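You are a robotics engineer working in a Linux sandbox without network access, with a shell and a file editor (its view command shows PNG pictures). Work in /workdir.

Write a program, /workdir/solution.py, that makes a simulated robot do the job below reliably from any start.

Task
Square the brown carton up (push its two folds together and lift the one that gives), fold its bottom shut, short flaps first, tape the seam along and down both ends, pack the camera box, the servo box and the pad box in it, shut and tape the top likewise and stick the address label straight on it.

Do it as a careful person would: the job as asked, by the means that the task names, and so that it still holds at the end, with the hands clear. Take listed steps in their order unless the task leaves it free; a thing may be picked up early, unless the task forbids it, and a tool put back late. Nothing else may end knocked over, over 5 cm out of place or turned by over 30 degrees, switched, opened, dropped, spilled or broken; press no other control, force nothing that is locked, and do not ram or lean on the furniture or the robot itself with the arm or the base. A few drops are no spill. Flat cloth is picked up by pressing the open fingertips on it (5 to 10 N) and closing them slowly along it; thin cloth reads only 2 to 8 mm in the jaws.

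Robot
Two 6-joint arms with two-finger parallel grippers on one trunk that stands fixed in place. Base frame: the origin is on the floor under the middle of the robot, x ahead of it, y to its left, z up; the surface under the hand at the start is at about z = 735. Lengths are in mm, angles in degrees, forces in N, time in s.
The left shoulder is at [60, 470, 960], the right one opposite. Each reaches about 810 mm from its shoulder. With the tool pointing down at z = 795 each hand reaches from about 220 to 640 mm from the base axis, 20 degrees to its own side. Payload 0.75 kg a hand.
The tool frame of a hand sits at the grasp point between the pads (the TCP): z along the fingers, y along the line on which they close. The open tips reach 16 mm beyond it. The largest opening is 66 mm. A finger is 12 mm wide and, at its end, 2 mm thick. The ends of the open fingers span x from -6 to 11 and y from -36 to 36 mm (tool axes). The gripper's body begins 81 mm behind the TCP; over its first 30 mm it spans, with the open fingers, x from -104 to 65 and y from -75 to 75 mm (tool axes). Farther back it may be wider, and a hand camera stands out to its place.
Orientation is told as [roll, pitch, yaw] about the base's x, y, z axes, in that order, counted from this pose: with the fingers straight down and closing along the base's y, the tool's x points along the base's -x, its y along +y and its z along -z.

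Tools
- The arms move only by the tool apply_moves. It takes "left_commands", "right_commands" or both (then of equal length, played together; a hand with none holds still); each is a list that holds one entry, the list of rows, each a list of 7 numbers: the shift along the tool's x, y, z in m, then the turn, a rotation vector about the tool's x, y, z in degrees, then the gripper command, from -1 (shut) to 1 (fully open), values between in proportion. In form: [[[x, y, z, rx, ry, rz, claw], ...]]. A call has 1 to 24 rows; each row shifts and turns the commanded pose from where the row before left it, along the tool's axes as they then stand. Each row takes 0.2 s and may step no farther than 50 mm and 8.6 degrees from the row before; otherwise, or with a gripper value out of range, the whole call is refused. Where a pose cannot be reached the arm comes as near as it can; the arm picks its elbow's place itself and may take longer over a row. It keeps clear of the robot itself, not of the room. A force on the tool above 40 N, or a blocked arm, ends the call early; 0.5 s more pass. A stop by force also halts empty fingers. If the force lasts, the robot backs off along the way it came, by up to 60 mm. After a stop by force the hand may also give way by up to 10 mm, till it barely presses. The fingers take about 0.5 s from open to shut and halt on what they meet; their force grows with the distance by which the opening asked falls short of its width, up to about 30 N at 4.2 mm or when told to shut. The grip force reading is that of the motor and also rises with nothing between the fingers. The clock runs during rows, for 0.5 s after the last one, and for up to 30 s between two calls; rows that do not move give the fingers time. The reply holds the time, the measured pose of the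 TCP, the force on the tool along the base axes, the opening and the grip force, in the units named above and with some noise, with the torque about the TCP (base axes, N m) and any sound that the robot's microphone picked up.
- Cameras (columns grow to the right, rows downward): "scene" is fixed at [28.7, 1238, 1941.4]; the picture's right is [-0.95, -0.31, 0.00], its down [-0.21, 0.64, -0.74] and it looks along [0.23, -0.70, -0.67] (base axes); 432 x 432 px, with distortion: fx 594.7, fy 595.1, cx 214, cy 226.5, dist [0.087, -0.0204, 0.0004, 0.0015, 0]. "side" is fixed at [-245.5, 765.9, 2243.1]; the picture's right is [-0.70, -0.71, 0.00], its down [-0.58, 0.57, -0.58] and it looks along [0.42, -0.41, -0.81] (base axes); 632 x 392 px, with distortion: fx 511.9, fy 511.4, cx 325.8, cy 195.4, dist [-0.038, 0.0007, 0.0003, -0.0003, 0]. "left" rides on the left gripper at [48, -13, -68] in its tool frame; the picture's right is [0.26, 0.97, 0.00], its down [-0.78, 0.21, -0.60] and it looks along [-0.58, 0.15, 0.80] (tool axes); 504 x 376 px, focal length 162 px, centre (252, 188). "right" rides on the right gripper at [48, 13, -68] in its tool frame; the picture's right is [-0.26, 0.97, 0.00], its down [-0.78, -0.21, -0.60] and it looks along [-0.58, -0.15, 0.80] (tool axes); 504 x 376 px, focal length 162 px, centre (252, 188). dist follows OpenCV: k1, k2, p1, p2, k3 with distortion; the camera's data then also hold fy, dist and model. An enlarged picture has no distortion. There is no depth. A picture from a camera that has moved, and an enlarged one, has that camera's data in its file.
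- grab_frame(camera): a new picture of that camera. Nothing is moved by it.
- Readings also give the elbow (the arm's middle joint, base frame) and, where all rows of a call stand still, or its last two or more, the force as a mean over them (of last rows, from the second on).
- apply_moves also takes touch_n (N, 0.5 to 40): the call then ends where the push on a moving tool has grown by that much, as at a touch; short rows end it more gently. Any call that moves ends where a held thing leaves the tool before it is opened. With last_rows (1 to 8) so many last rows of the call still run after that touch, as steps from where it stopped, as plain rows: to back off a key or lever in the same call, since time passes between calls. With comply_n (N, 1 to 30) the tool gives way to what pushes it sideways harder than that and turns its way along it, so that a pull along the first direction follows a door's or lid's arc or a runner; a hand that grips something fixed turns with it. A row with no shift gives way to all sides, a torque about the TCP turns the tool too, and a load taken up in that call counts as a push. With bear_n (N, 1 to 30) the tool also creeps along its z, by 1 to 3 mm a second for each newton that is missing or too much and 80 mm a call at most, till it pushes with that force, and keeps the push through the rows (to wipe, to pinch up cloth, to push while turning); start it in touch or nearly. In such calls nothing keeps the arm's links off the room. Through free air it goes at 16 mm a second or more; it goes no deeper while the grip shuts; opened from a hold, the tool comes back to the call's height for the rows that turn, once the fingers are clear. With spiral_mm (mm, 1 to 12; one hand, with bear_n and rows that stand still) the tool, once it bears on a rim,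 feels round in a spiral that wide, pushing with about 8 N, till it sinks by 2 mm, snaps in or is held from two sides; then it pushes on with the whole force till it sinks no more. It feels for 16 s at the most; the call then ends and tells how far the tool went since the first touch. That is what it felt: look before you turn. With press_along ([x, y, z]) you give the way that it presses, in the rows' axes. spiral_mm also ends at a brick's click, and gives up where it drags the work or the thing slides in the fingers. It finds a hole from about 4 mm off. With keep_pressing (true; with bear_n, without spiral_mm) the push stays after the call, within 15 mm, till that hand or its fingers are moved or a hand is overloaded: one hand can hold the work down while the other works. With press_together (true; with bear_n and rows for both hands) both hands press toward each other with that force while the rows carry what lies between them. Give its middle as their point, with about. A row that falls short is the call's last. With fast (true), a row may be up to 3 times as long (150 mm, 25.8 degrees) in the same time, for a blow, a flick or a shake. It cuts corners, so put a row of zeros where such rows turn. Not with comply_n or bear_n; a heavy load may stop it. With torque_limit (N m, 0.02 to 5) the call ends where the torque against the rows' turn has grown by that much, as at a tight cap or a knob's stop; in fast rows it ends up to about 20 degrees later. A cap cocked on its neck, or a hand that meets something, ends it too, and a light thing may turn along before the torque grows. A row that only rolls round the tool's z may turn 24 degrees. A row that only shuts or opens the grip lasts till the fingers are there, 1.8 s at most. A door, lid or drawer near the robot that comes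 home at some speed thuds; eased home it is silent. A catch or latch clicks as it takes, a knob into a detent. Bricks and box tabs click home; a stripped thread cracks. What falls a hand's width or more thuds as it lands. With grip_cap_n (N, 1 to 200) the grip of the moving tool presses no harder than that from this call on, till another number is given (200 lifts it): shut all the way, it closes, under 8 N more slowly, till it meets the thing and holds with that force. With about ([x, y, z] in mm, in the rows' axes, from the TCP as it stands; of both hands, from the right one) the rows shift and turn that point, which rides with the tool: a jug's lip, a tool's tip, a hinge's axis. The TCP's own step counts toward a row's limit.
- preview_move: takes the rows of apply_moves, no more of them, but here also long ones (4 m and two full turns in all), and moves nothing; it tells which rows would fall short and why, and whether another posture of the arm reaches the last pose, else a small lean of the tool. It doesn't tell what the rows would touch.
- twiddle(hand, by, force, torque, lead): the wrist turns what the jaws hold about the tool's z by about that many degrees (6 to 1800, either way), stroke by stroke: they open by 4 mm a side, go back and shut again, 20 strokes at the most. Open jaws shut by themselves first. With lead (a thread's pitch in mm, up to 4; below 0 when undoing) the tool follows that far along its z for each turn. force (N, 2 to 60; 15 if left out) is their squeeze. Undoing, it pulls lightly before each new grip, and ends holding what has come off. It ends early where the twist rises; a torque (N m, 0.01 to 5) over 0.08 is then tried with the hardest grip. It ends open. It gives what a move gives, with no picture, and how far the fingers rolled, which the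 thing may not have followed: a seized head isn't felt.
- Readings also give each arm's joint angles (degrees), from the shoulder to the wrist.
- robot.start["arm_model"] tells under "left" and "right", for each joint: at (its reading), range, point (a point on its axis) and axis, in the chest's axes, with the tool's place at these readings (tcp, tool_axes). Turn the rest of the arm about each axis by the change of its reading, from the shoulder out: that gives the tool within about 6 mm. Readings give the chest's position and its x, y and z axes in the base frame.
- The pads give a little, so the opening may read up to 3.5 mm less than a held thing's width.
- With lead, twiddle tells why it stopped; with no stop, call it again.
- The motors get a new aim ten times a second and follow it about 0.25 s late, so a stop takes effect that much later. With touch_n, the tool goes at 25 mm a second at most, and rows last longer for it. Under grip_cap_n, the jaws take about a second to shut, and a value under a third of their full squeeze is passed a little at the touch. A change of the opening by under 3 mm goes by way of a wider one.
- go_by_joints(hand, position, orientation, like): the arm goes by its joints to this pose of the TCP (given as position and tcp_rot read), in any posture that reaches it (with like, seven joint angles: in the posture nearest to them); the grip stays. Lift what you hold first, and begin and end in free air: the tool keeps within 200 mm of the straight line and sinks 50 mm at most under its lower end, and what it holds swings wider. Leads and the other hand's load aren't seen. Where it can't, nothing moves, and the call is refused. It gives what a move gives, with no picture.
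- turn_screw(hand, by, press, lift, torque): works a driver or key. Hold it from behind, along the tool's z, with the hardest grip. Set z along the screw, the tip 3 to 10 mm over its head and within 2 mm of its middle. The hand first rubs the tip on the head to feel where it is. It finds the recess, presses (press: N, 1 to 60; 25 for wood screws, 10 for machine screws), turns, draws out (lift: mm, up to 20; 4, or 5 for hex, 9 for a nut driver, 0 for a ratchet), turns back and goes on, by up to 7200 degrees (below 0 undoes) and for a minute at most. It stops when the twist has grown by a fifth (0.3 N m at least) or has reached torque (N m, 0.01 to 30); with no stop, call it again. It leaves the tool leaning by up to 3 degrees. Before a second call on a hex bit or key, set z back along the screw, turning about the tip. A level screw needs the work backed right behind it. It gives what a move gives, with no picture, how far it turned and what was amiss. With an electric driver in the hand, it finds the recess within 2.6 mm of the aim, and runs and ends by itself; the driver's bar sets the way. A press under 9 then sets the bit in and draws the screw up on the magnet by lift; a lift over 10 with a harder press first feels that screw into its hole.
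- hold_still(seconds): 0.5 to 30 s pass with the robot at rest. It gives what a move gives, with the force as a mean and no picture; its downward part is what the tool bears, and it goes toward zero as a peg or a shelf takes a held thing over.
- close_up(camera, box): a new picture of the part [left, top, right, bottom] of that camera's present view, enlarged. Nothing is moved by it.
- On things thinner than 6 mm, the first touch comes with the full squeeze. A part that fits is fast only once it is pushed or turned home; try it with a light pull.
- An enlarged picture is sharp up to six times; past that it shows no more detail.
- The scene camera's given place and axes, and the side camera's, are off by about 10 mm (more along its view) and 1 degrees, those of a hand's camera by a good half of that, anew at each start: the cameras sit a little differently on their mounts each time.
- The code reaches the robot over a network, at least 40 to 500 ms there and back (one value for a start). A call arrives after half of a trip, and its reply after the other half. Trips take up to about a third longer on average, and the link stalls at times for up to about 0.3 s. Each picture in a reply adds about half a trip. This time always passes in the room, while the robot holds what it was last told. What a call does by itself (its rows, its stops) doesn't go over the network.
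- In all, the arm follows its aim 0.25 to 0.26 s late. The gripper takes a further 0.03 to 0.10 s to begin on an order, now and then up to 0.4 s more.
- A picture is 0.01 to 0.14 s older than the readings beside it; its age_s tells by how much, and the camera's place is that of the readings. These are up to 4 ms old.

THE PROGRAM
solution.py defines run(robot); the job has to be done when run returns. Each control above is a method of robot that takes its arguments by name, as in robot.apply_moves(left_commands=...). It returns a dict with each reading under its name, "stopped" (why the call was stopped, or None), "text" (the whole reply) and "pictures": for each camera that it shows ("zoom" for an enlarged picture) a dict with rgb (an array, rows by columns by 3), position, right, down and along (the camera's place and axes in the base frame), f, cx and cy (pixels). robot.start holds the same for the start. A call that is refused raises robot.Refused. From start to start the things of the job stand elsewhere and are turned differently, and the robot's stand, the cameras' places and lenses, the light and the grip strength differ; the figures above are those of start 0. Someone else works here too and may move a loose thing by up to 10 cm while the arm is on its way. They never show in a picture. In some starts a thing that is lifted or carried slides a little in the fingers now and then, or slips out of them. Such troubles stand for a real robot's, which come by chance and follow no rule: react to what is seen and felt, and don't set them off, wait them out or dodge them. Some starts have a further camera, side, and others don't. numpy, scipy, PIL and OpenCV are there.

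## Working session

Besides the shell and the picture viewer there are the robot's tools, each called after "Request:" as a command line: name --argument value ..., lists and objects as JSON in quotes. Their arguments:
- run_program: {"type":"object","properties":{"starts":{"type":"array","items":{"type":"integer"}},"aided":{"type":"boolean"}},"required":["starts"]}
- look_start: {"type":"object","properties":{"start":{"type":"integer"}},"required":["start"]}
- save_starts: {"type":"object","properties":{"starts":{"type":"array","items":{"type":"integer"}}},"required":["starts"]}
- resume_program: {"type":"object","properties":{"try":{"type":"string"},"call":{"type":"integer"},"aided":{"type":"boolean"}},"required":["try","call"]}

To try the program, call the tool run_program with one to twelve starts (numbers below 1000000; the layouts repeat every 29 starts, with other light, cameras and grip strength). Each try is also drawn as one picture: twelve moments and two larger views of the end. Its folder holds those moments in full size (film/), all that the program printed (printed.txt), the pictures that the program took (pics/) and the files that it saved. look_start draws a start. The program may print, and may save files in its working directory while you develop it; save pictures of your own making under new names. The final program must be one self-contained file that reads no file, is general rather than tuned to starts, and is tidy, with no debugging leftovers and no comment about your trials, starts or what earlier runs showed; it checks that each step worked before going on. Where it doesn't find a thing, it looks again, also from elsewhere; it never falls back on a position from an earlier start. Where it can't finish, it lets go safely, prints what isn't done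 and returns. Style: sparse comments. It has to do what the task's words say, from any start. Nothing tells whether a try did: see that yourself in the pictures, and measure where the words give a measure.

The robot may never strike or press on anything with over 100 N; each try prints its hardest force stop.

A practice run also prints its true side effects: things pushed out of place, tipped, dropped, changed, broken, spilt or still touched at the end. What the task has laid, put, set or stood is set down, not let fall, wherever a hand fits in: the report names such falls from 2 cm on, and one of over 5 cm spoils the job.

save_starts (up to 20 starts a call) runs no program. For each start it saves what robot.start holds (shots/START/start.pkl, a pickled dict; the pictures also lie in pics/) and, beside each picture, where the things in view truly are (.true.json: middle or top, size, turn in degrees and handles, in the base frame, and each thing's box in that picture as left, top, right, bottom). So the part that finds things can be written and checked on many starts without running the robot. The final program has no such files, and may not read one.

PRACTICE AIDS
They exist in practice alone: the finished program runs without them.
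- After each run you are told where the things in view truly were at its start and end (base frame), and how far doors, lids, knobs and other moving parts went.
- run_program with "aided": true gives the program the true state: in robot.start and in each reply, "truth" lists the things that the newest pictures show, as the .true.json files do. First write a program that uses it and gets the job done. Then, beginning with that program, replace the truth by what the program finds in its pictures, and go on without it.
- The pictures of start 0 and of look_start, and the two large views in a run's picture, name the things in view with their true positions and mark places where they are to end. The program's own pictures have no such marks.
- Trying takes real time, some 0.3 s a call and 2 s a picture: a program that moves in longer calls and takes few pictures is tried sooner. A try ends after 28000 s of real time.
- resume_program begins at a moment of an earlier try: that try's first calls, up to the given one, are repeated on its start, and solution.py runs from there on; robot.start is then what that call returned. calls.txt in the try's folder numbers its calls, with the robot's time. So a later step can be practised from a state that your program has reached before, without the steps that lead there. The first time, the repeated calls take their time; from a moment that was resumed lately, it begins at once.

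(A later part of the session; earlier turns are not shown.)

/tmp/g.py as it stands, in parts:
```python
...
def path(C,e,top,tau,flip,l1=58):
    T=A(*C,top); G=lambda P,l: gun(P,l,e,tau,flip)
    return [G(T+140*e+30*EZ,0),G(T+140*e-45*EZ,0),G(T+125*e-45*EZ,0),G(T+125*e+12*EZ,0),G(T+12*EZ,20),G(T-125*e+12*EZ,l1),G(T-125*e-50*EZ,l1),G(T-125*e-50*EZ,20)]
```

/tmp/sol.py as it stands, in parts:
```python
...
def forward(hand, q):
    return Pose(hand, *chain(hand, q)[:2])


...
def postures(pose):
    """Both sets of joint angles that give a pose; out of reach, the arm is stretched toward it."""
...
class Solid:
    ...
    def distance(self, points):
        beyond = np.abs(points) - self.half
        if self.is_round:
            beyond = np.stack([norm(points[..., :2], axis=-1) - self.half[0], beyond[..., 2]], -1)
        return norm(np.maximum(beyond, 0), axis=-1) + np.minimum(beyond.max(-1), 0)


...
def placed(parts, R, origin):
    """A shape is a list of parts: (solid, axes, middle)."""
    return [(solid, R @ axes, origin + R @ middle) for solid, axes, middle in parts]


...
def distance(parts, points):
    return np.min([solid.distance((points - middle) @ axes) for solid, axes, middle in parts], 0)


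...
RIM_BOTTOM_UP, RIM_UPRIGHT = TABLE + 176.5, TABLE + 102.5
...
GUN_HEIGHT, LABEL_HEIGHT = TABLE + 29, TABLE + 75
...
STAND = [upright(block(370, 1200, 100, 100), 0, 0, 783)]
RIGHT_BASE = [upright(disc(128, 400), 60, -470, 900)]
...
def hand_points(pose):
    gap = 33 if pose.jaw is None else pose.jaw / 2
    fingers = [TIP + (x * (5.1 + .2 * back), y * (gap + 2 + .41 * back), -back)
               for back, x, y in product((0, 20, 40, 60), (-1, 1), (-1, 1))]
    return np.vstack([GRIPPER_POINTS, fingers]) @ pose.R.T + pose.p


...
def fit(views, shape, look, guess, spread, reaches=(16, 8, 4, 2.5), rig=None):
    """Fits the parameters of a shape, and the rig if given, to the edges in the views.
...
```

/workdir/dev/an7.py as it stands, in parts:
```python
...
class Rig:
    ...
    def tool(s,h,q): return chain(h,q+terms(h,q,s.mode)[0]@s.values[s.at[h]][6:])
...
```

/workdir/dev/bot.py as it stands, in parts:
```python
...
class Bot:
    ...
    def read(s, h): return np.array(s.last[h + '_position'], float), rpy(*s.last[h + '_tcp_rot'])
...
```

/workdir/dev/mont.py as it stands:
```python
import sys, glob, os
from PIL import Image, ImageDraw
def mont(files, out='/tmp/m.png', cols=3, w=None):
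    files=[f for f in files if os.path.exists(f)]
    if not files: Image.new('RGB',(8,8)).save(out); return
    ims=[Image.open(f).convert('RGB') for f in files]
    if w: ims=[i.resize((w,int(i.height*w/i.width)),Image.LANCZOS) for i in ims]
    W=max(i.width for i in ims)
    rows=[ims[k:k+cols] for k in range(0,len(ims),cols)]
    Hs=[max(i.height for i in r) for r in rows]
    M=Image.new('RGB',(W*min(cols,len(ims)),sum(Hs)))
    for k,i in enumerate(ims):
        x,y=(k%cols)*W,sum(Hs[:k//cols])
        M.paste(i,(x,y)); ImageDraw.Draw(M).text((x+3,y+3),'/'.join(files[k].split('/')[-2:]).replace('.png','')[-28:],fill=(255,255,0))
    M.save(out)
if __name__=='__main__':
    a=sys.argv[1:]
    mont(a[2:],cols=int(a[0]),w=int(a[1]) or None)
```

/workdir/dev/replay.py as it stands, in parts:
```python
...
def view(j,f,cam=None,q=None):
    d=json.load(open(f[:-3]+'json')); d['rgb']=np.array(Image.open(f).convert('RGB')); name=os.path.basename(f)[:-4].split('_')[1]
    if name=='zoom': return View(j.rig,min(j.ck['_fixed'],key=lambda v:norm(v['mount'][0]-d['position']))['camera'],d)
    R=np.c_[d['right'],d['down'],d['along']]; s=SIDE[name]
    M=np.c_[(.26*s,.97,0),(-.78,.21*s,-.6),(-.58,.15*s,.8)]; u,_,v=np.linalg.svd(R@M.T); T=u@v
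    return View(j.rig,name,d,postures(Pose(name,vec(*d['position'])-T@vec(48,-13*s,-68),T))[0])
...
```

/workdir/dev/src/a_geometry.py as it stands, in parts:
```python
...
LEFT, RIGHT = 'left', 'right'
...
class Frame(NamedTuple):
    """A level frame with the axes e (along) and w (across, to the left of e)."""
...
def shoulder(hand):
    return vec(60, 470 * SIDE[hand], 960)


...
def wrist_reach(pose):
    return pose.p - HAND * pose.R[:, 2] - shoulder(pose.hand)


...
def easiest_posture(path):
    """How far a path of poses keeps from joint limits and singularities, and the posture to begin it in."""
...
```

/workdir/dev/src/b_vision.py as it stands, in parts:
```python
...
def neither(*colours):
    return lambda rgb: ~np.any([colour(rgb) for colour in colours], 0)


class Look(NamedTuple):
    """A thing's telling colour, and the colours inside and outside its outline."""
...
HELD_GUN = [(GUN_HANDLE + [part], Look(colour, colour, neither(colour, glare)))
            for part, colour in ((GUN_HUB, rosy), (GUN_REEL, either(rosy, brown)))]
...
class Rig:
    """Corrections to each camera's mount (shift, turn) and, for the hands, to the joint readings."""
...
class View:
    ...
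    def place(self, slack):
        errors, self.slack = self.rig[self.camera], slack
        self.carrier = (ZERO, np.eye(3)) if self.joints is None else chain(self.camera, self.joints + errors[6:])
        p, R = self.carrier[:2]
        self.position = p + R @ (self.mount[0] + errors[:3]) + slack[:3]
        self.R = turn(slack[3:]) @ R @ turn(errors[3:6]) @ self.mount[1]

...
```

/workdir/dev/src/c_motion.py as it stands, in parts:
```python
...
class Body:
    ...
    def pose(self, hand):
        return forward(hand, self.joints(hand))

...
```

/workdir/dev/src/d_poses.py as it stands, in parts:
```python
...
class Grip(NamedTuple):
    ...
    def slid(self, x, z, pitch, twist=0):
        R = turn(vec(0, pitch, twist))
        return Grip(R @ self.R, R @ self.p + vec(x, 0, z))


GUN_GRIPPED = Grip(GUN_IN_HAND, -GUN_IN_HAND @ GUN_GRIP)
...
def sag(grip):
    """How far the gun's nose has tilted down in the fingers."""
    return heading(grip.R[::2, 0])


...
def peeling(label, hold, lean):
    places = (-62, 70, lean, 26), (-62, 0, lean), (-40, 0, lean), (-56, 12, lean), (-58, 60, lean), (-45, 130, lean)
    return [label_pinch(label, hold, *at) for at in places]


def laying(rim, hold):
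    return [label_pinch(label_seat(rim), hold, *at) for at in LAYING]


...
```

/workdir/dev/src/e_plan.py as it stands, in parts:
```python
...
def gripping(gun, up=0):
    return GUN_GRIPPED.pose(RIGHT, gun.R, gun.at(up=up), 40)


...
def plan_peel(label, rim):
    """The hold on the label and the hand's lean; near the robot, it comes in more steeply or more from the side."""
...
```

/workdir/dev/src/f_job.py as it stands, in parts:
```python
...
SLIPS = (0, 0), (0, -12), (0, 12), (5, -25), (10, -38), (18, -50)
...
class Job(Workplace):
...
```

View /workdir/runs/118_start35/film.png

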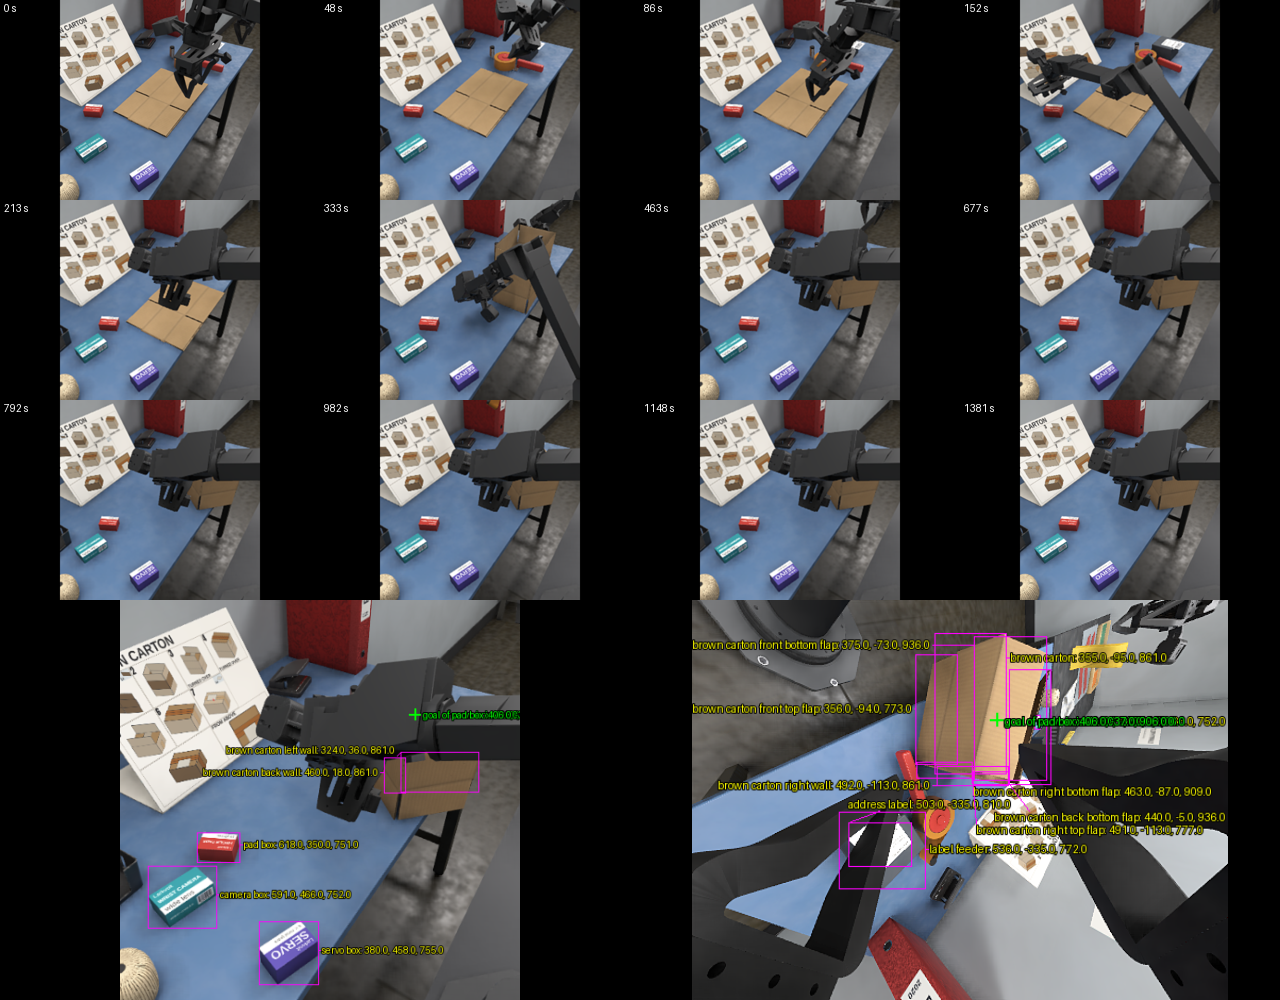

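```bash
cd /workdir; ls runs/118_start35/pics/*_right.png | wc -l; python3 - <<'E'
import glob,re,os
calls=open('runs/118_start35/calls.txt').read().splitlines()
print(' | '.join(c.replace('apply_moves','a').replace('grab_frame','PIC').replace('go_by_joints','g').replace('hold_still','h').replace('close_up','z') for c in calls[296:372]))
fs=sorted(glob.glob('runs/118_start35/pics/*_right.png'),key=lambda f:int(os.path.basename(f).split('_')[0]))
n=len(fs); per=(n-40)//9; sel=fs[-2*per:][:20]; print(n,per,[os.path.basename(f) for f in sel]); open('/tmp/sel','w').write(' '.join(sel))
E
python3 dev/mont.py 5 330 $(cat /tmp/sel)
cat > /tmp/pp.py <<'E'
import sys; sys.path.insert(0,'/workdir/dev')
from pl import *
rim=Frame(383,-19,-35,RIM_UPRIGHT)
for s,l in (26,(325,-361,-6)),(27,(356,-446,-23)),(28,(368,-349,-36)),(25,(383,-445,-17)),(3,(378,-461,19)):
    label=Frame(*l,LABEL_HEIGHT); print(s,plan_peel(label,rim))
    for (aside, lean), roll in product(((40, 58), (40, 48), (55, 58), (55, 48), (70, 58), (76, 54)), (0, 180)):
        way = peeling(label, (aside, roll), lean)
        room = distance(STAND + RIGHT_BASE, np.vstack([hand_points(pose) for pose in way])).min()
        ease, q = easiest_posture(way + laying(rim, (aside, roll)))
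        if s in (26,27) or (aside,lean)==(40,58): print('   ',aside,lean,roll,'room %.0f ease %.0f'%(room,ease),q.round(),'wrist',(wrist_reach(way[1])+shoulder(RIGHT)).round())
E
python3 /tmp/pp.py; grep -n -B1 -A12 "^def label_pinch" dev/src/d_poses.py; grep -n -A10 "def jump" dev/src/c_motion.py;  grep -n -A8 "^def easiest_posture" dev/src/a_geometry.py
```

```text
145
297 456.7 s PIC | 298 457.0 s z | 299 457.3 s z | 300 458.2 s PIC | 301 458.5 s PIC | 302 458.9 s z | 303 459.2 s z | 304 461.4 s a | 305 463.1 s g | 306 464.9 s g | 307 465.1 s PIC | 308 465.4 s z | 309 465.8 s z | 310 467.4 s a | 311 468.8 s a | 312 470.5 s a | 313 472.6 s a | 314 478.2 s a | 315 480.1 s a | 316 480.3 s PIC | 317 482.6 s a | 318 484.2 s a | 319 485.9 s h | 320 487.5 s a | 321 487.7 s PIC | 322 489.2 s a | 323 490.8 s a | 324 492.5 s h | 325 494.1 s a | 326 494.2 s PIC | 327 495.8 s a | 328 497.4 s a | 329 499.1 s h | 330 500.7 s a | 331 500.9 s PIC | 332 502.6 s a | 333 504.2 s a | 334 505.9 s h | 335 507.4 s a | 336 507.7 s PIC | 337 509.3 s a | 338 510.8 s a | 339 512.5 s h | 340 514.1 s a | 341 514.3 s PIC | 342 515.9 s a | 343 517.4 s a | 344 519.1 s h | 345 520.7 s a | 346 520.9 s PIC | 347 522.5 s a | 348 524.0 s a | 349 525.8 s h | 350 527.4 s a | 351 527.6 s PIC | 352 529.1 s a | 353 530.7 s a | 354 532.4 s h | 355 533.9 s a | 356 534.2 s PIC | 357 538.3 s a | 358 538.6 s PIC | 359 539.9 s a | 360 545.6 s a | 361 547.5 s a | 362 547.7 s PIC | 363 549.7 s a | 364 555.3 s a | 365 556.4 s a | 366 557.3 s a | 367 559.1 s a | 368 560.8 s a | 369 562.0 s g | 370 562.2 s PIC | 371 562.5 s z | 372 562.8 s z
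145 11 ['853_right.png', '859_right.png', '864_right.png', '869_right.png', '874_right.png', '879_right.png', '884_right.png', '889_right.png', '891_right.png', '895_right.png', '903_right.png', '912_right.png', '917_right.png', '922_right.png', '927_right.png', '932_right.png', '937_right.png', '942_right.png', '947_right.png', '953_right.png']
26 ((76, 0), 54)
    40 58 0 room -122 ease -3 [-11.  -7. 181. -52. -62. 117.] wrist [ 110. -480.  897.]
    40 58 180 room -119 ease -4 [ -7. -10. 182. -49. -61. -62.] wrist [ 108. -476.  899.]
    40 48 0 room -108 ease -16 [-10. -23. 177. -70. -46. 149.] wrist [ 128. -482.  920.]
    40 48 180 room -109 ease -1 [ -7. -25. 177. -69. -44. -29.] wrist [ 126. -478.  922.]
    55 58 0 room -74 ease 5 [-32.  11. 173. -84. -73. 114.] wrist [ 142. -521.  875.]
    55 58 180 room -79 ease 4 [-31.   9. 174. -84. -73. -66.] wrist [ 139. -518.  877.]
    55 48 0 room -65 ease 7 [-29.   1. 171. -89. -67. 135.] wrist [ 155. -522.  892.]
    55 48 180 room -69 ease 7 [-28.  -1. 171. -89. -67. -44.] wrist [ 152. -519.  894.]
    70 58 0 room -31 ease 13 [ -34.   22.  162. -100.  -79.  117.] wrist [ 182. -551.  848.]
    70 58 180 room -69 ease 12 [ -34.   21.  163. -100.  -79.  -63.] wrist [ 178. -549.  850.]
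    76 54 0 room -25 ease 16 [ -32.   24.  158. -105.  -81.  123.] wrist [ 201. -559.  839.]
    76 54 180 room -62 ease 15 [ -33.   23.  159. -105.  -81.  -57.] wrist [ 197. -558.  842.]
27 ((76, 0), 54)
    40 58 0 room -112 ease -1 [-26.  -6. 179. -50. -62. 118.] wrist [ 116. -497.  897.]
    40 58 180 room -112 ease -2 [-22.  -8. 180. -47. -60. -62.] wrist [ 115. -492.  899.]
    40 48 0 room -97 ease 2 [-25. -20. 175. 113.  46. -33.] wrist [ 132. -504.  920.]
    40 48 180 room -98 ease 1 [-22. -22. 175. -66. -44. -32.] wrist [ 131. -499.  922.]
    55 58 0 room -66 ease 7 [-46.  10. 171. -81. -72. 116.] wrist [ 134. -546.  875.]
    55 58 180 room -70 ease 6 [-45.   9. 172. -81. -72. -64.] wrist [ 132. -542.  877.]
    55 48 0 room -56 ease 8 [-43.   2. 169. -87. -67. 136.] wrist [ 146. -551.  892.]
    55 48 180 room -60 ease 8 [-42.   0. 170. -86. -66. -43.] wrist [ 144. -547.  894.]
    70 58 0 room -20 ease 10 [-48.  21. 160. -98. -79. 119.] wrist [ 163. -586.  848.]
    70 58 180 room -59 ease 9 [-48.  20. 161. -98. -79. -61.] wrist [ 160. -583.  850.]
    76 54 0 room -14 ease 13 [ -47.   24.  156. -103.  -82.  125.] wrist [ 180. -600.  839.]
    76 54 180 room -51 ease 12 [ -47.   23.  157. -103.  -82.  -55.] wrist [ 177. -597.  842.]
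28 ((40, 180), 58)
    40 58 0 room -26 ease 13 [  63.    2.  164. -119.   59.  -81.] wrist [ 123. -345.  897.]
    40 58 180 room -22 ease 14 [  64.    1.  164. -118.   58.   97.] wrist [ 123. -340.  899.]
25 ((76, 0), 54)
    40 58 0 room -74 ease 6 [-30.  -2. 172. -62. -61. 122.] wrist [ 150. -521.  897.]
    40 58 180 room -77 ease 6 [-28.  -3. 172. -60. -60. -58.] wrist [ 148. -516.  899.]
3 ((40, 0), 58)
    40 58 0 room 26 ease 18 [ -47.   14.  141. -119.  -77.  136.] wrist [ 234. -660.  897.]
    40 58 180 room 3 ease 17 [ -48.   13.  142. -119.  -77.  -44.] wrist [ 230. -657.  899.]
299-
300:def label_pinch(label, hold, along, up, lean=58, jaw=None):
301-    """The right hand's jaws above and below a label's near edge; hold is its angle to the label and its roll."""
302-    aside, roll = hold
303-    R = aim(leaning(label.e, lean) * cos(aside) + label.w * sin(aside), label.w) @ turn(roll * EZ)
304-    return fingertip(RIGHT, label.at(along, 0, up), R, jaw=jaw)
305-
306-
307-def peeling(label, hold, lean):
308-    places = (-62, 70, lean, 26), (-62, 0, lean), (-40, 0, lean), (-56, 12, lean), (-58, 60, lean), (-45, 130, lean)
309-    return [label_pinch(label, hold, *at) for at in places]
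310-
311-
312-def laying(rim, hold):
141:    def jump(self, hand, q):
142-        arm = self.arms[hand]
143-        was = dict(vars(arm))
144-        arm.way = np.sign(q - self.joints(hand))
145-        arm.restart(q, None)
146-        like = arm.corrected()
147-        arm.command = forward(hand, like)
148-        angles = Rotation.from_matrix(arm.command.R @ DOWN).as_euler('xyz', degrees=True)
149-        try:
150-            self.call('go_by_joints', hand=hand, position=arm.command.p.tolist(), orientation=angles.tolist(),
151-                      like=np.insert(like, 2, 0).tolist())
216:def easiest_posture(path):
217-    """How far a path of poses keeps from joint limits and singularities, and the posture to begin it in."""
218-    steps = waypoints(path)
219-    slack = min(40, *((600 - norm(wrist_reach(pose))) / 2 for pose in steps))
220-    rated = [(min(slack, *(min(headroom(q), abs(q[4]) - 5) for q in follow(first, steps))), first)
221-             for first in postures(path[0])]
222-    return max(rated, key=lambda r: r[0])
223-
224-
```

View /tmp/m.png

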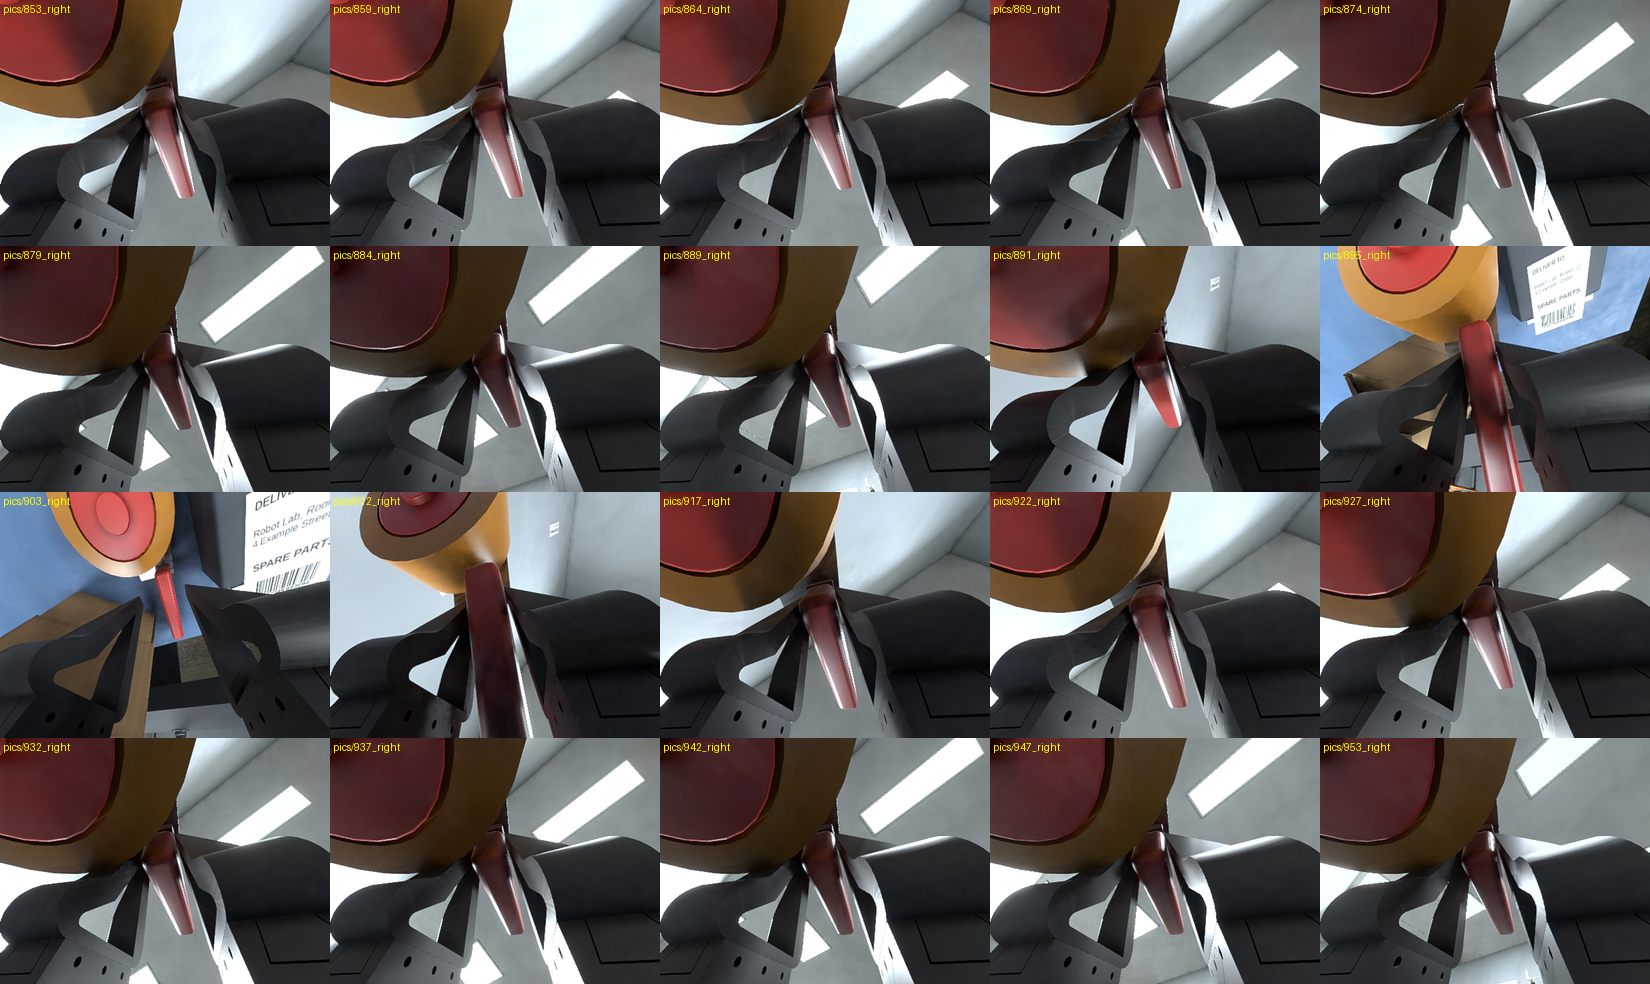

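View /workdir/runs/118_start26/film.png

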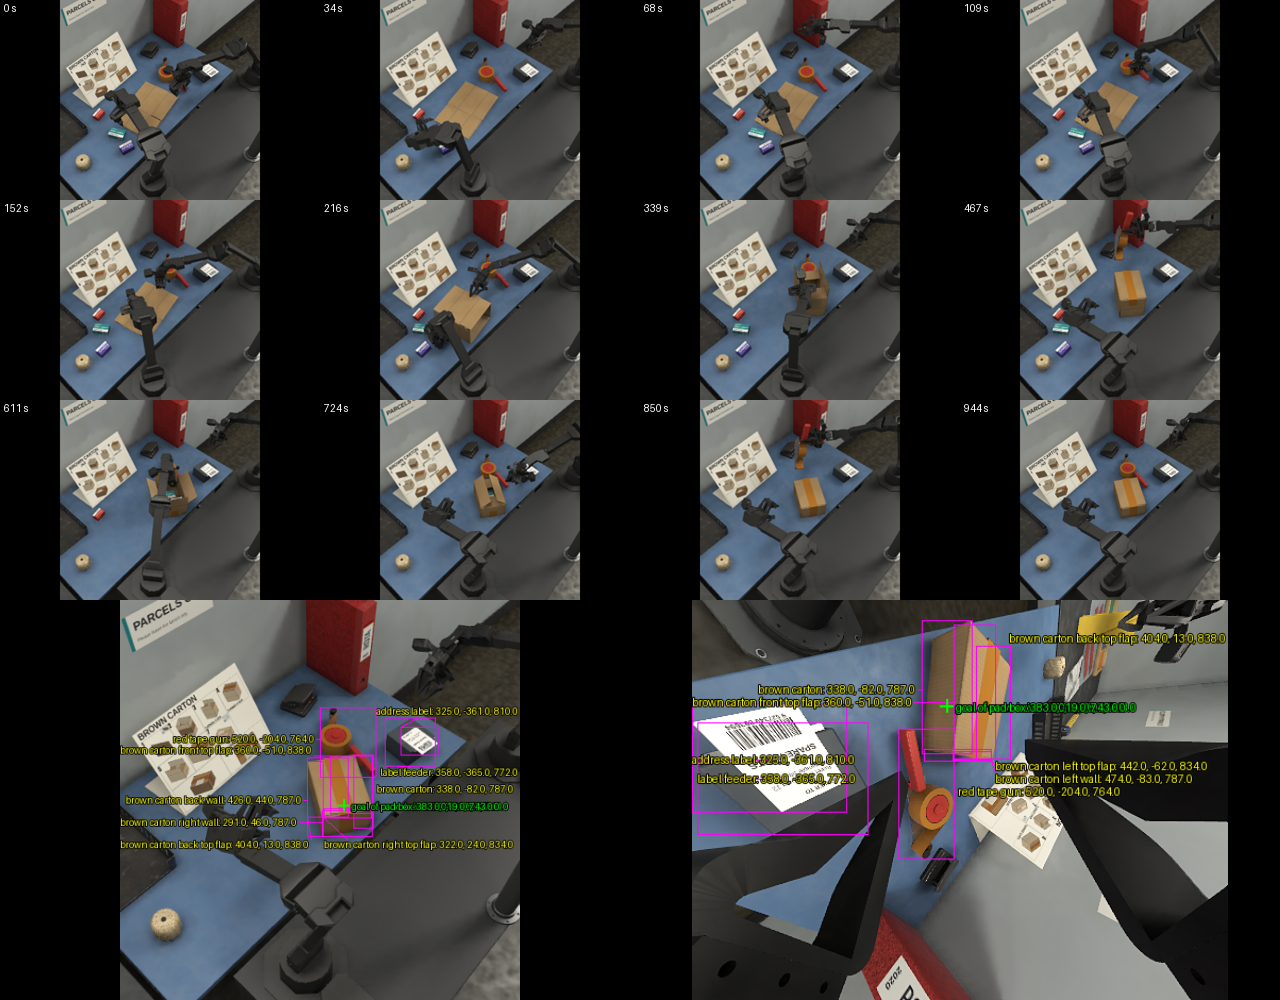

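```bash
cd /workdir; cat > /tmp/q.py <<'E'
import sys; sys.path.insert(0,'/workdir/dev')
from replay import *
import numpy as np
np.set_printoptions(precision=2,suppress=True,linewidth=200)
for yaw in -2,-10,0:
  for up in 180,150,30: print(yaw,up,[q.round() for q in postures(gripping(Frame(610,-413,yaw,764),up))])
print(inspect.getsource(view) if 0 else '')
j=Job.__new__(Job); j.rig=Rig(['left','right']); j.ck={'_fixed':[]}
LOOKS={'now':HELD_GUN,'noglare':[(p,Look(l.colour,l.inside,neither(l.colour))) for p,l in HELD_GUN]}
for n in 912,917,927,942,891,895:
    v=view(j,'/workdir/runs/118_start35/pics/%d_right.png'%n)
    v.place(np.zeros(6)); tool=j.rig.pose(RIGHT,v.joints) if hasattr(j.rig,'pose') and hasattr(v,'joints') else None
    print(n,[k for k in vars(v)][:14] if n==912 else '')
    break
E
python3 /tmp/q.py; cat dev/replay.py | head -40; sed -n '/^class Rig/,/^def fit/p' dev/src/b_vision.py | head -90; sed -n '/def pose/,/def check/p;/def go(/,/def swing/p' dev/src/c_motion.py; sed -n '/def nudge_gun/,/def slide/p' dev/src_bak_1905/f_job.py; sed -n 88,102p runs/118_start38/calls.txt | tr '\n' ';'
```

```text
-2 180 [array([   5.,   34.,   63.,    0.,   83., -173.]), array([   5.,   34.,   63., -180.,  -83.,    7.])]
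-2 150 [array([   5.,   35.,   66.,    0.,   78., -173.]), array([   5.,   35.,   66., -180.,  -78.,    7.])]
-2 30 [array([   5.,   45.,   74.,    0.,   61., -173.]), array([   5.,   45.,   74., -180.,  -61.,    7.])]
-10 180 [array([   5.,   34.,   63.,    0.,   83., -165.]), array([   5.,   34.,   63., -180.,  -83.,   15.])]
-10 150 [array([   5.,   35.,   67.,    0.,   78., -165.]), array([   5.,   35.,   67., -180.,  -78.,   15.])]
-10 30 [array([   5.,   44.,   75.,    0.,   61., -165.]), array([   5.,   44.,   75., -180.,  -61.,   15.])]
0 180 [array([   4.,   34.,   62.,    0.,   83., -176.]), array([   4.,   34.,   62., -180.,  -83.,    4.])]
0 150 [array([   4.,   36.,   66.,    0.,   78., -176.]), array([   4.,   36.,   66., -180.,  -78.,    4.])]
0 30 [array([   4.,   45.,   74.,    0.,   61., -176.]), array([   4.,   45.,   74., -180.,  -61.,    4.])]

912 ['rig', 'camera', 'joints', 'rgb', 'size', 'focal', 'centre', 'mount', 'slack', 'carrier', 'position', 'R']
import sys; sys.path.insert(0,'/workdir/dev')
from pl import *
import json,os,re
from PIL import Image
def pics(run):
    calls=[l.split() for l in open(run+'/calls.txt') if l[0].isdigit()]
    ns=[int(c[0]) for c in calls if c[3] in('grab_frame','close_up')]
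    fs=[f for f in sorted(glob.glob(run+'/pics/*.png'),key=lambda f:int(os.path.basename(f).split('_')[0])) if not os.path.basename(f).startswith('000')]
    return dict(zip(ns,fs))
def job_of(run,step=1):
    ck=pickle.load(open(run+'/ck_%02d.pkl'%step,'rb')); j=Job.__new__(Job); j.rig=Rig([]); j.rig.slots,j.rig.spread,j.rig.values=ck['_rig']; j.bench=Bench(); j.places={}; j.ck=ck
    return j
def view(j,f,cam=None,q=None):
    d=json.load(open(f[:-3]+'json')); d['rgb']=np.array(Image.open(f).convert('RGB')); name=os.path.basename(f)[:-4].split('_')[1]
    if name=='zoom': return View(j.rig,min(j.ck['_fixed'],key=lambda v:norm(v['mount'][0]-d['position']))['camera'],d)
    R=np.c_[d['right'],d['down'],d['along']]; s=SIDE[name]
    M=np.c_[(.26*s,.97,0),(-.78,.21*s,-.6),(-.58,.15*s,.8)]; u,_,v=np.linalg.svd(R@M.T); T=u@v
    return View(j.rig,name,d,postures(Pose(name,vec(*d['position'])-T@vec(48,-13*s,-68),T))[0])
if __name__=='__main__':
  for run in sorted(sum([glob.glob('/workdir/runs/%s*'%p) for p in sys.argv[1:]],[])):
    if not os.path.exists(run+'/ck_01.pkl'): continue
    j=job_of(run); P=pics(run); n=int(os.path.basename(sorted(glob.glob(run+'/v*_cal.jpg'))[-1])[1:5])
    views=[view(j,P[k]) for k in range(n+1,n+3+len(j.ck['_fixed']))]
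    j.note('carton',Frame(*j.ck['places']['carton'][1:])); log=open(run+'/log.txt').read(); s=os.path.basename(run)+' %d:'%len(views); t=time.time()
    for name in 'tape gun','label',*BOXES:
        p=j.spot(name,views); m=re.search(r'find %s \((.*?)\) (TRUE \[(.*?), (.*?), .*?\] (\S+))?'%name,log)
        if p: j.note(name,p)
        ref=vec(float(m[3]),float(m[4]),float(m[5])+90*(name=='label')) if m[2] else vec(*map(float,m[1].split()))
        s+='  %s %s'%(name[:5],'None' if not p else '%.0f/%.0f'%(norm(ref[:2]-p[:2]),wrap(p.yaw-ref[2],360 if name=='tape gun' else 180)))
    print(s,'%.1fs'%(time.time()-t),flush=True)
class Rig:
    """Corrections to each camera's mount (shift, turn) and, for the hands, to the joint readings."""

    def __init__(self, cameras):
        self.slots, self.spread = {}, []
        for camera in cameras:
            errors = ARM_ERRORS if camera in SIDE else FIXED_ERRORS
            self.slots[camera] = slice(len(self.spread), len(self.spread) + len(errors))
            self.spread = self.spread + errors
        self.values = np.zeros(len(self.spread))

    def __getitem__(self, camera):
        return self.values[self.slots[camera]]


class View:
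    """A picture and the corrected place of its camera."""

    def __init__(self, rig, camera, picture, joints=None):
        self.rig, self.camera, self.joints = rig, camera, joints
        self.rgb = picture['rgb'].astype('f4')
        self.size = vec(*self.rgb.shape[1::-1])
        self.focal, self.centre = float(picture['f']), vec(picture['cx'], picture['cy']) - .5
        u, _, v = np.linalg.svd(np.c_[picture['right'], picture['down'], picture['along']])
        p, R = (ZERO, np.eye(3)) if joints is None else chain(camera, joints)[:2]
        self.mount = R.T @ (vec(*picture['position']) - p), R.T @ u @ v
        self.place(np.zeros(6))

    def place(self, slack):
        errors, self.slack = self.rig[self.camera], slack
        self.carrier = (ZERO, np.eye(3)) if self.joints is None else chain(self.camera, self.joints + errors[6:])
        p, R = self.carrier[:2]
        self.position = p + R @ (self.mount[0] + errors[:3]) + slack[:3]
        self.R = turn(slack[3:]) @ R @ turn(errors[3:6]) @ self.mount[1]

    def jacobian(self):
        """How the camera shifts and turns with the rig's values."""
        J = np.zeros((6, len(self.rig.values)))
        own = J[:, self.rig.slots[self.camera]]
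        own[:3, :3] = own[3:, 3:6] = self.carrier[1]
        if self.joints is not None:
            axes, pivots = self.carrier[2:]
            own[:, 6:] = np.c_[np.radians(np.cross(axes, self.position - pivots)), axes].T
        return J

    def project(self, points):
        d = (points - self.position) @ self.R
        return d[..., :2] / np.maximum(d[..., 2:], 1) * self.focal + self.centre, d[..., 2]

    def sample(self, pixels):
        flat = pixels.reshape(-1, pixels.shape[-2], 2).astype('f4')
        rgb = cv2.remap(self.rgb, flat[..., 0], flat[..., 1], cv2.INTER_LINEAR, borderValue=0)
        return rgb.reshape(*pixels.shape[:-1], 3)

    def colours(self, points):
        return self.sample(self.project(points)[0])

    def outline(self, parts):
        """The indices of the edge points on the silhouette, their pixels, outward normals and depths."""
        points = edge_points(parts)
        pixels, depth = self.project(points)
        along = self.project(points + np.vstack([solid.tangents @ axes.T for solid, axes, _ in parts]))[0] - pixels
        seen = np.flatnonzero((depth > 25) & (pixels > 2).all(1) & (pixels < self.size - 3).all(1))
        normals = along[seen, ::-1] * vec(1, -1) / np.maximum(norm(along[seen], axis=1, keepdims=True), 1e-9)
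        probes = pixels[seen] + vec(.2, 3, -.2, -3)[:, None, None] * normals
        covered = np.zeros(probes.shape[:2], bool)
        for solid, axes, middle in parts:
            corners, z = self.project(np.vstack([solid.corners, solid.points]) @ axes.T + middle)
            corners = corners[z > 15] if z.min() < 15 else corners[:len(solid.corners)]
            if len(corners) > 2:
                hull = corners[cv2.convexHull(corners.astype('f4'), returnPoints=False)[:, 0]]
                inward = (np.roll(hull, -1, 0) - hull)[:, ::-1] * vec(-1, 1)
                covered |= (probes @ inward.T >= (hull * inward).sum(1)).all(-1)
        ahead, behind = covered[:2].any(0), covered[2:].any(0)
        normals[ahead] *= -1
        on = ahead != behind
        return seen[on], pixels[seen[on]], normals[on], depth[seen[on]]

    def match(self, parts, look, reach):
        """The silhouette points that have a fitting colour edge within reach, its pixels and its normals."""
        index, pixels, normals, depth = self.outline(parts)
        self.expected = len(index)
        if not len(index):
            return index, pixels, normals
        reach = (reach * self.focal / depth)[:, None]
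        step = np.maximum(reach / 14, .7)
        rgb = self.sample(pixels[:, None] + (np.arange(-17, 18) * step)[..., None] * normals[:, None])
        away = np.abs(np.arange(-14, 15)) * step / (reach + 1)
        score = norm(rgb[:, 2:-4] - rgb[:, 4:-2], axis=2) * (1 - .4 * away) * (away < 1)
        score *= look.inside(rgb[:, :-6]) & look.outside(rgb[:, 6:])
    def pose(self, hand):
        return forward(hand, self.joints(hand))

    def opening(self, hand):
        return self.reply[hand + '_opening']

    def restart(self):
        for hand, arm in self.arms.items():
            arm.restart(self.joints(hand), self.reading(hand))

    def check(self, hands):
    def go(self, *legs, speed=150):
        """Moves in straight lines; a leg is one pose, or a list of one for each hand."""
        legs = [[leg] if isinstance(leg, Pose) else leg for leg in legs]
        now = {pose.hand: self.arms[pose.hand].goal for leg in legs for pose in leg}
        joints, tracks = {hand: self.arms[hand].q for hand in now}, {hand: [] for hand in now}
        for leg in legs:
            to = {**now, **{pose.hand: pose.opened(now[pose.hand].jaw) if pose.jaw is None else pose for pose in leg}}
            count = 1 + int(max(max(was.strides(to[hand], .2 * speed, min(7, speed / 12)),
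                                    norm(to[hand].push - was.push) / 4) for hand, was in now.items()))
            for t in np.arange(1, count + 1) / count:
                solved = {hand: self.arms[hand].solve(now[hand].toward(to[hand], t), joints[hand]) for hand in now}
                rows = 1 + int(max(np.abs(solved[hand] - joints[hand]).max() for hand in now) / 10)
                for (hand, was), k in product(now.items(), np.arange(1, rows + 1) / rows):
                    push = was.push + t * (to[hand].push - was.push)
                    tracks[hand].append((joints[hand] + k * (solved[hand] - joints[hand]), to[hand].jaw, push))
                joints = solved
            now = to
        self.send(tracks)

    def swing(self, hand, *stops):
    def nudge_gun(self):
        if self.places['tape gun'].near(self.gun_rest, 10, 6):
            return
        self.grip_gun()
        up = 20 if self.places['tape gun'].near(self.gun_rest, 100, 30) else 180
        self.go(self.arms[RIGHT].goal.moved(up * EZ), gripping(self.gun_rest, up).opened(0), speed=40 + up / 2)
        self.put_gun()
        self.approach(lookout(RIGHT))

    def slide_box(self, name, keep_out=()):
88 111.1 s close_up;89 111.4 s close_up;90 125.9 s apply_moves;91 128.2 s go_by_joints;92 128.4 s grab_frame;93 128.8 s close_up;94 129.2 s close_up;95 129.6 s grab_frame;96 129.9 s close_up;97 130.3 s close_up;98 134.4 s go_by_joints;99 136.1 s apply_moves;100 136.4 s grab_frame;101 136.7 s close_up;102 137.1 s close_up;
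```

```bash
cd /workdir; cat > /tmp/q.py <<'E'
import sys; sys.path.insert(0,'/workdir/dev')
from replay import *
from multiprocessing import Pool
np.set_printoptions(precision=2,suppress=True,linewidth=200)
j=Job.__new__(Job); j.rig=Rig(['left','right']); j.ck={'_fixed':[]}
LOOKS={'now':HELD_GUN,'noglare':[(p,Look(l.colour,l.inside,neither(l.colour))) for p,l in HELD_GUN]}
def one(f):
    v=view(j,f); tool=forward(RIGHT,v.joints); out=f[-22:]
    for k,H in LOOKS.items():
      for st,grip in ('0',GUN_GRIPPED),('50',GUN_GRIPPED.slid(18,0,-50)):
        fits=[fit([v], lambda x: placed(placed(parts, *grip.slid(*x)), tool.R, tool.p), look,(along, 0, pitch, 0), (6, 3, 6, 1), (12, 8, 4, 2, 1)) for (parts, look), (along, pitch) in product(H, SLIPS)]
        x,s=max(fits, key=lambda f: f[1][0] - .003 * abs(f[0][2])); g=grip.slid(*x[:3])
        out+='  %s/%s: sag %.0f s%.2f'%(k,st,sag(g),s[0])
    return out
with Pool(2) as p:
    for r in p.imap(one,['/workdir/runs/118_start35/pics/%d_right.png'%n for n in (912,917,927,942,891,895)]): print(r,flush=True)
print(sag(GUN_GRIPPED.slid(18,0,-50)))
E
timeout 100 python3 /tmp/q.py; sed -n '/^class Grip/,/^GUN_GRIPPED/p' dev/src/d_poses.py
```

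```text
t35/pics/912_right.png  now/0: sag 49 s0.87  now/50: sag 51 s0.89  noglare/0: sag 49 s0.87  noglare/50: sag 52 s0.87
t35/pics/917_right.png  now/0: sag 8 s0.67  now/50: sag 34 s0.24  noglare/0: sag 8 s0.66  noglare/50: sag 34 s0.24
t35/pics/927_right.png  now/0: sag -2 s0.58  now/50: sag 49 s0.20  noglare/0: sag -2 s0.55  noglare/50: sag 47 s0.20
t35/pics/942_right.png  now/0: sag -2 s0.64  now/50: sag 31 s0.27  noglare/0: sag -1 s0.77  noglare/50: sag 50 s0.20
t35/pics/891_right.png  now/0: sag -7 s0.68  now/50: sag 50 s0.20  noglare/0: sag -7 s0.71  noglare/50: sag 50 s0.24
t35/pics/895_right.png  now/0: sag 42 s0.98  now/50: sag 43 s1.00  noglare/0: sag 42 s0.98  noglare/50: sag 43 s1.00
50.0
class Grip(NamedTuple):
    """A held thing's axes and origin in the tool's frame."""
    R: np.ndarray
    p: np.ndarray

    def pose(self, hand, R, origin, jaw=None):
        """The hand's pose that gives the thing these axes and this origin."""
        tool = R @ self.R.T
        return Pose(hand, origin - tool @ self.p, tool, jaw)

    def slid(self, x, z, pitch, twist=0):
        R = turn(vec(0, pitch, twist))
        return Grip(R @ self.R, R @ self.p + vec(x, 0, z))


GUN_GRIPPED = Grip(GUN_IN_HAND, -GUN_IN_HAND @ GUN_GRIP)
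```

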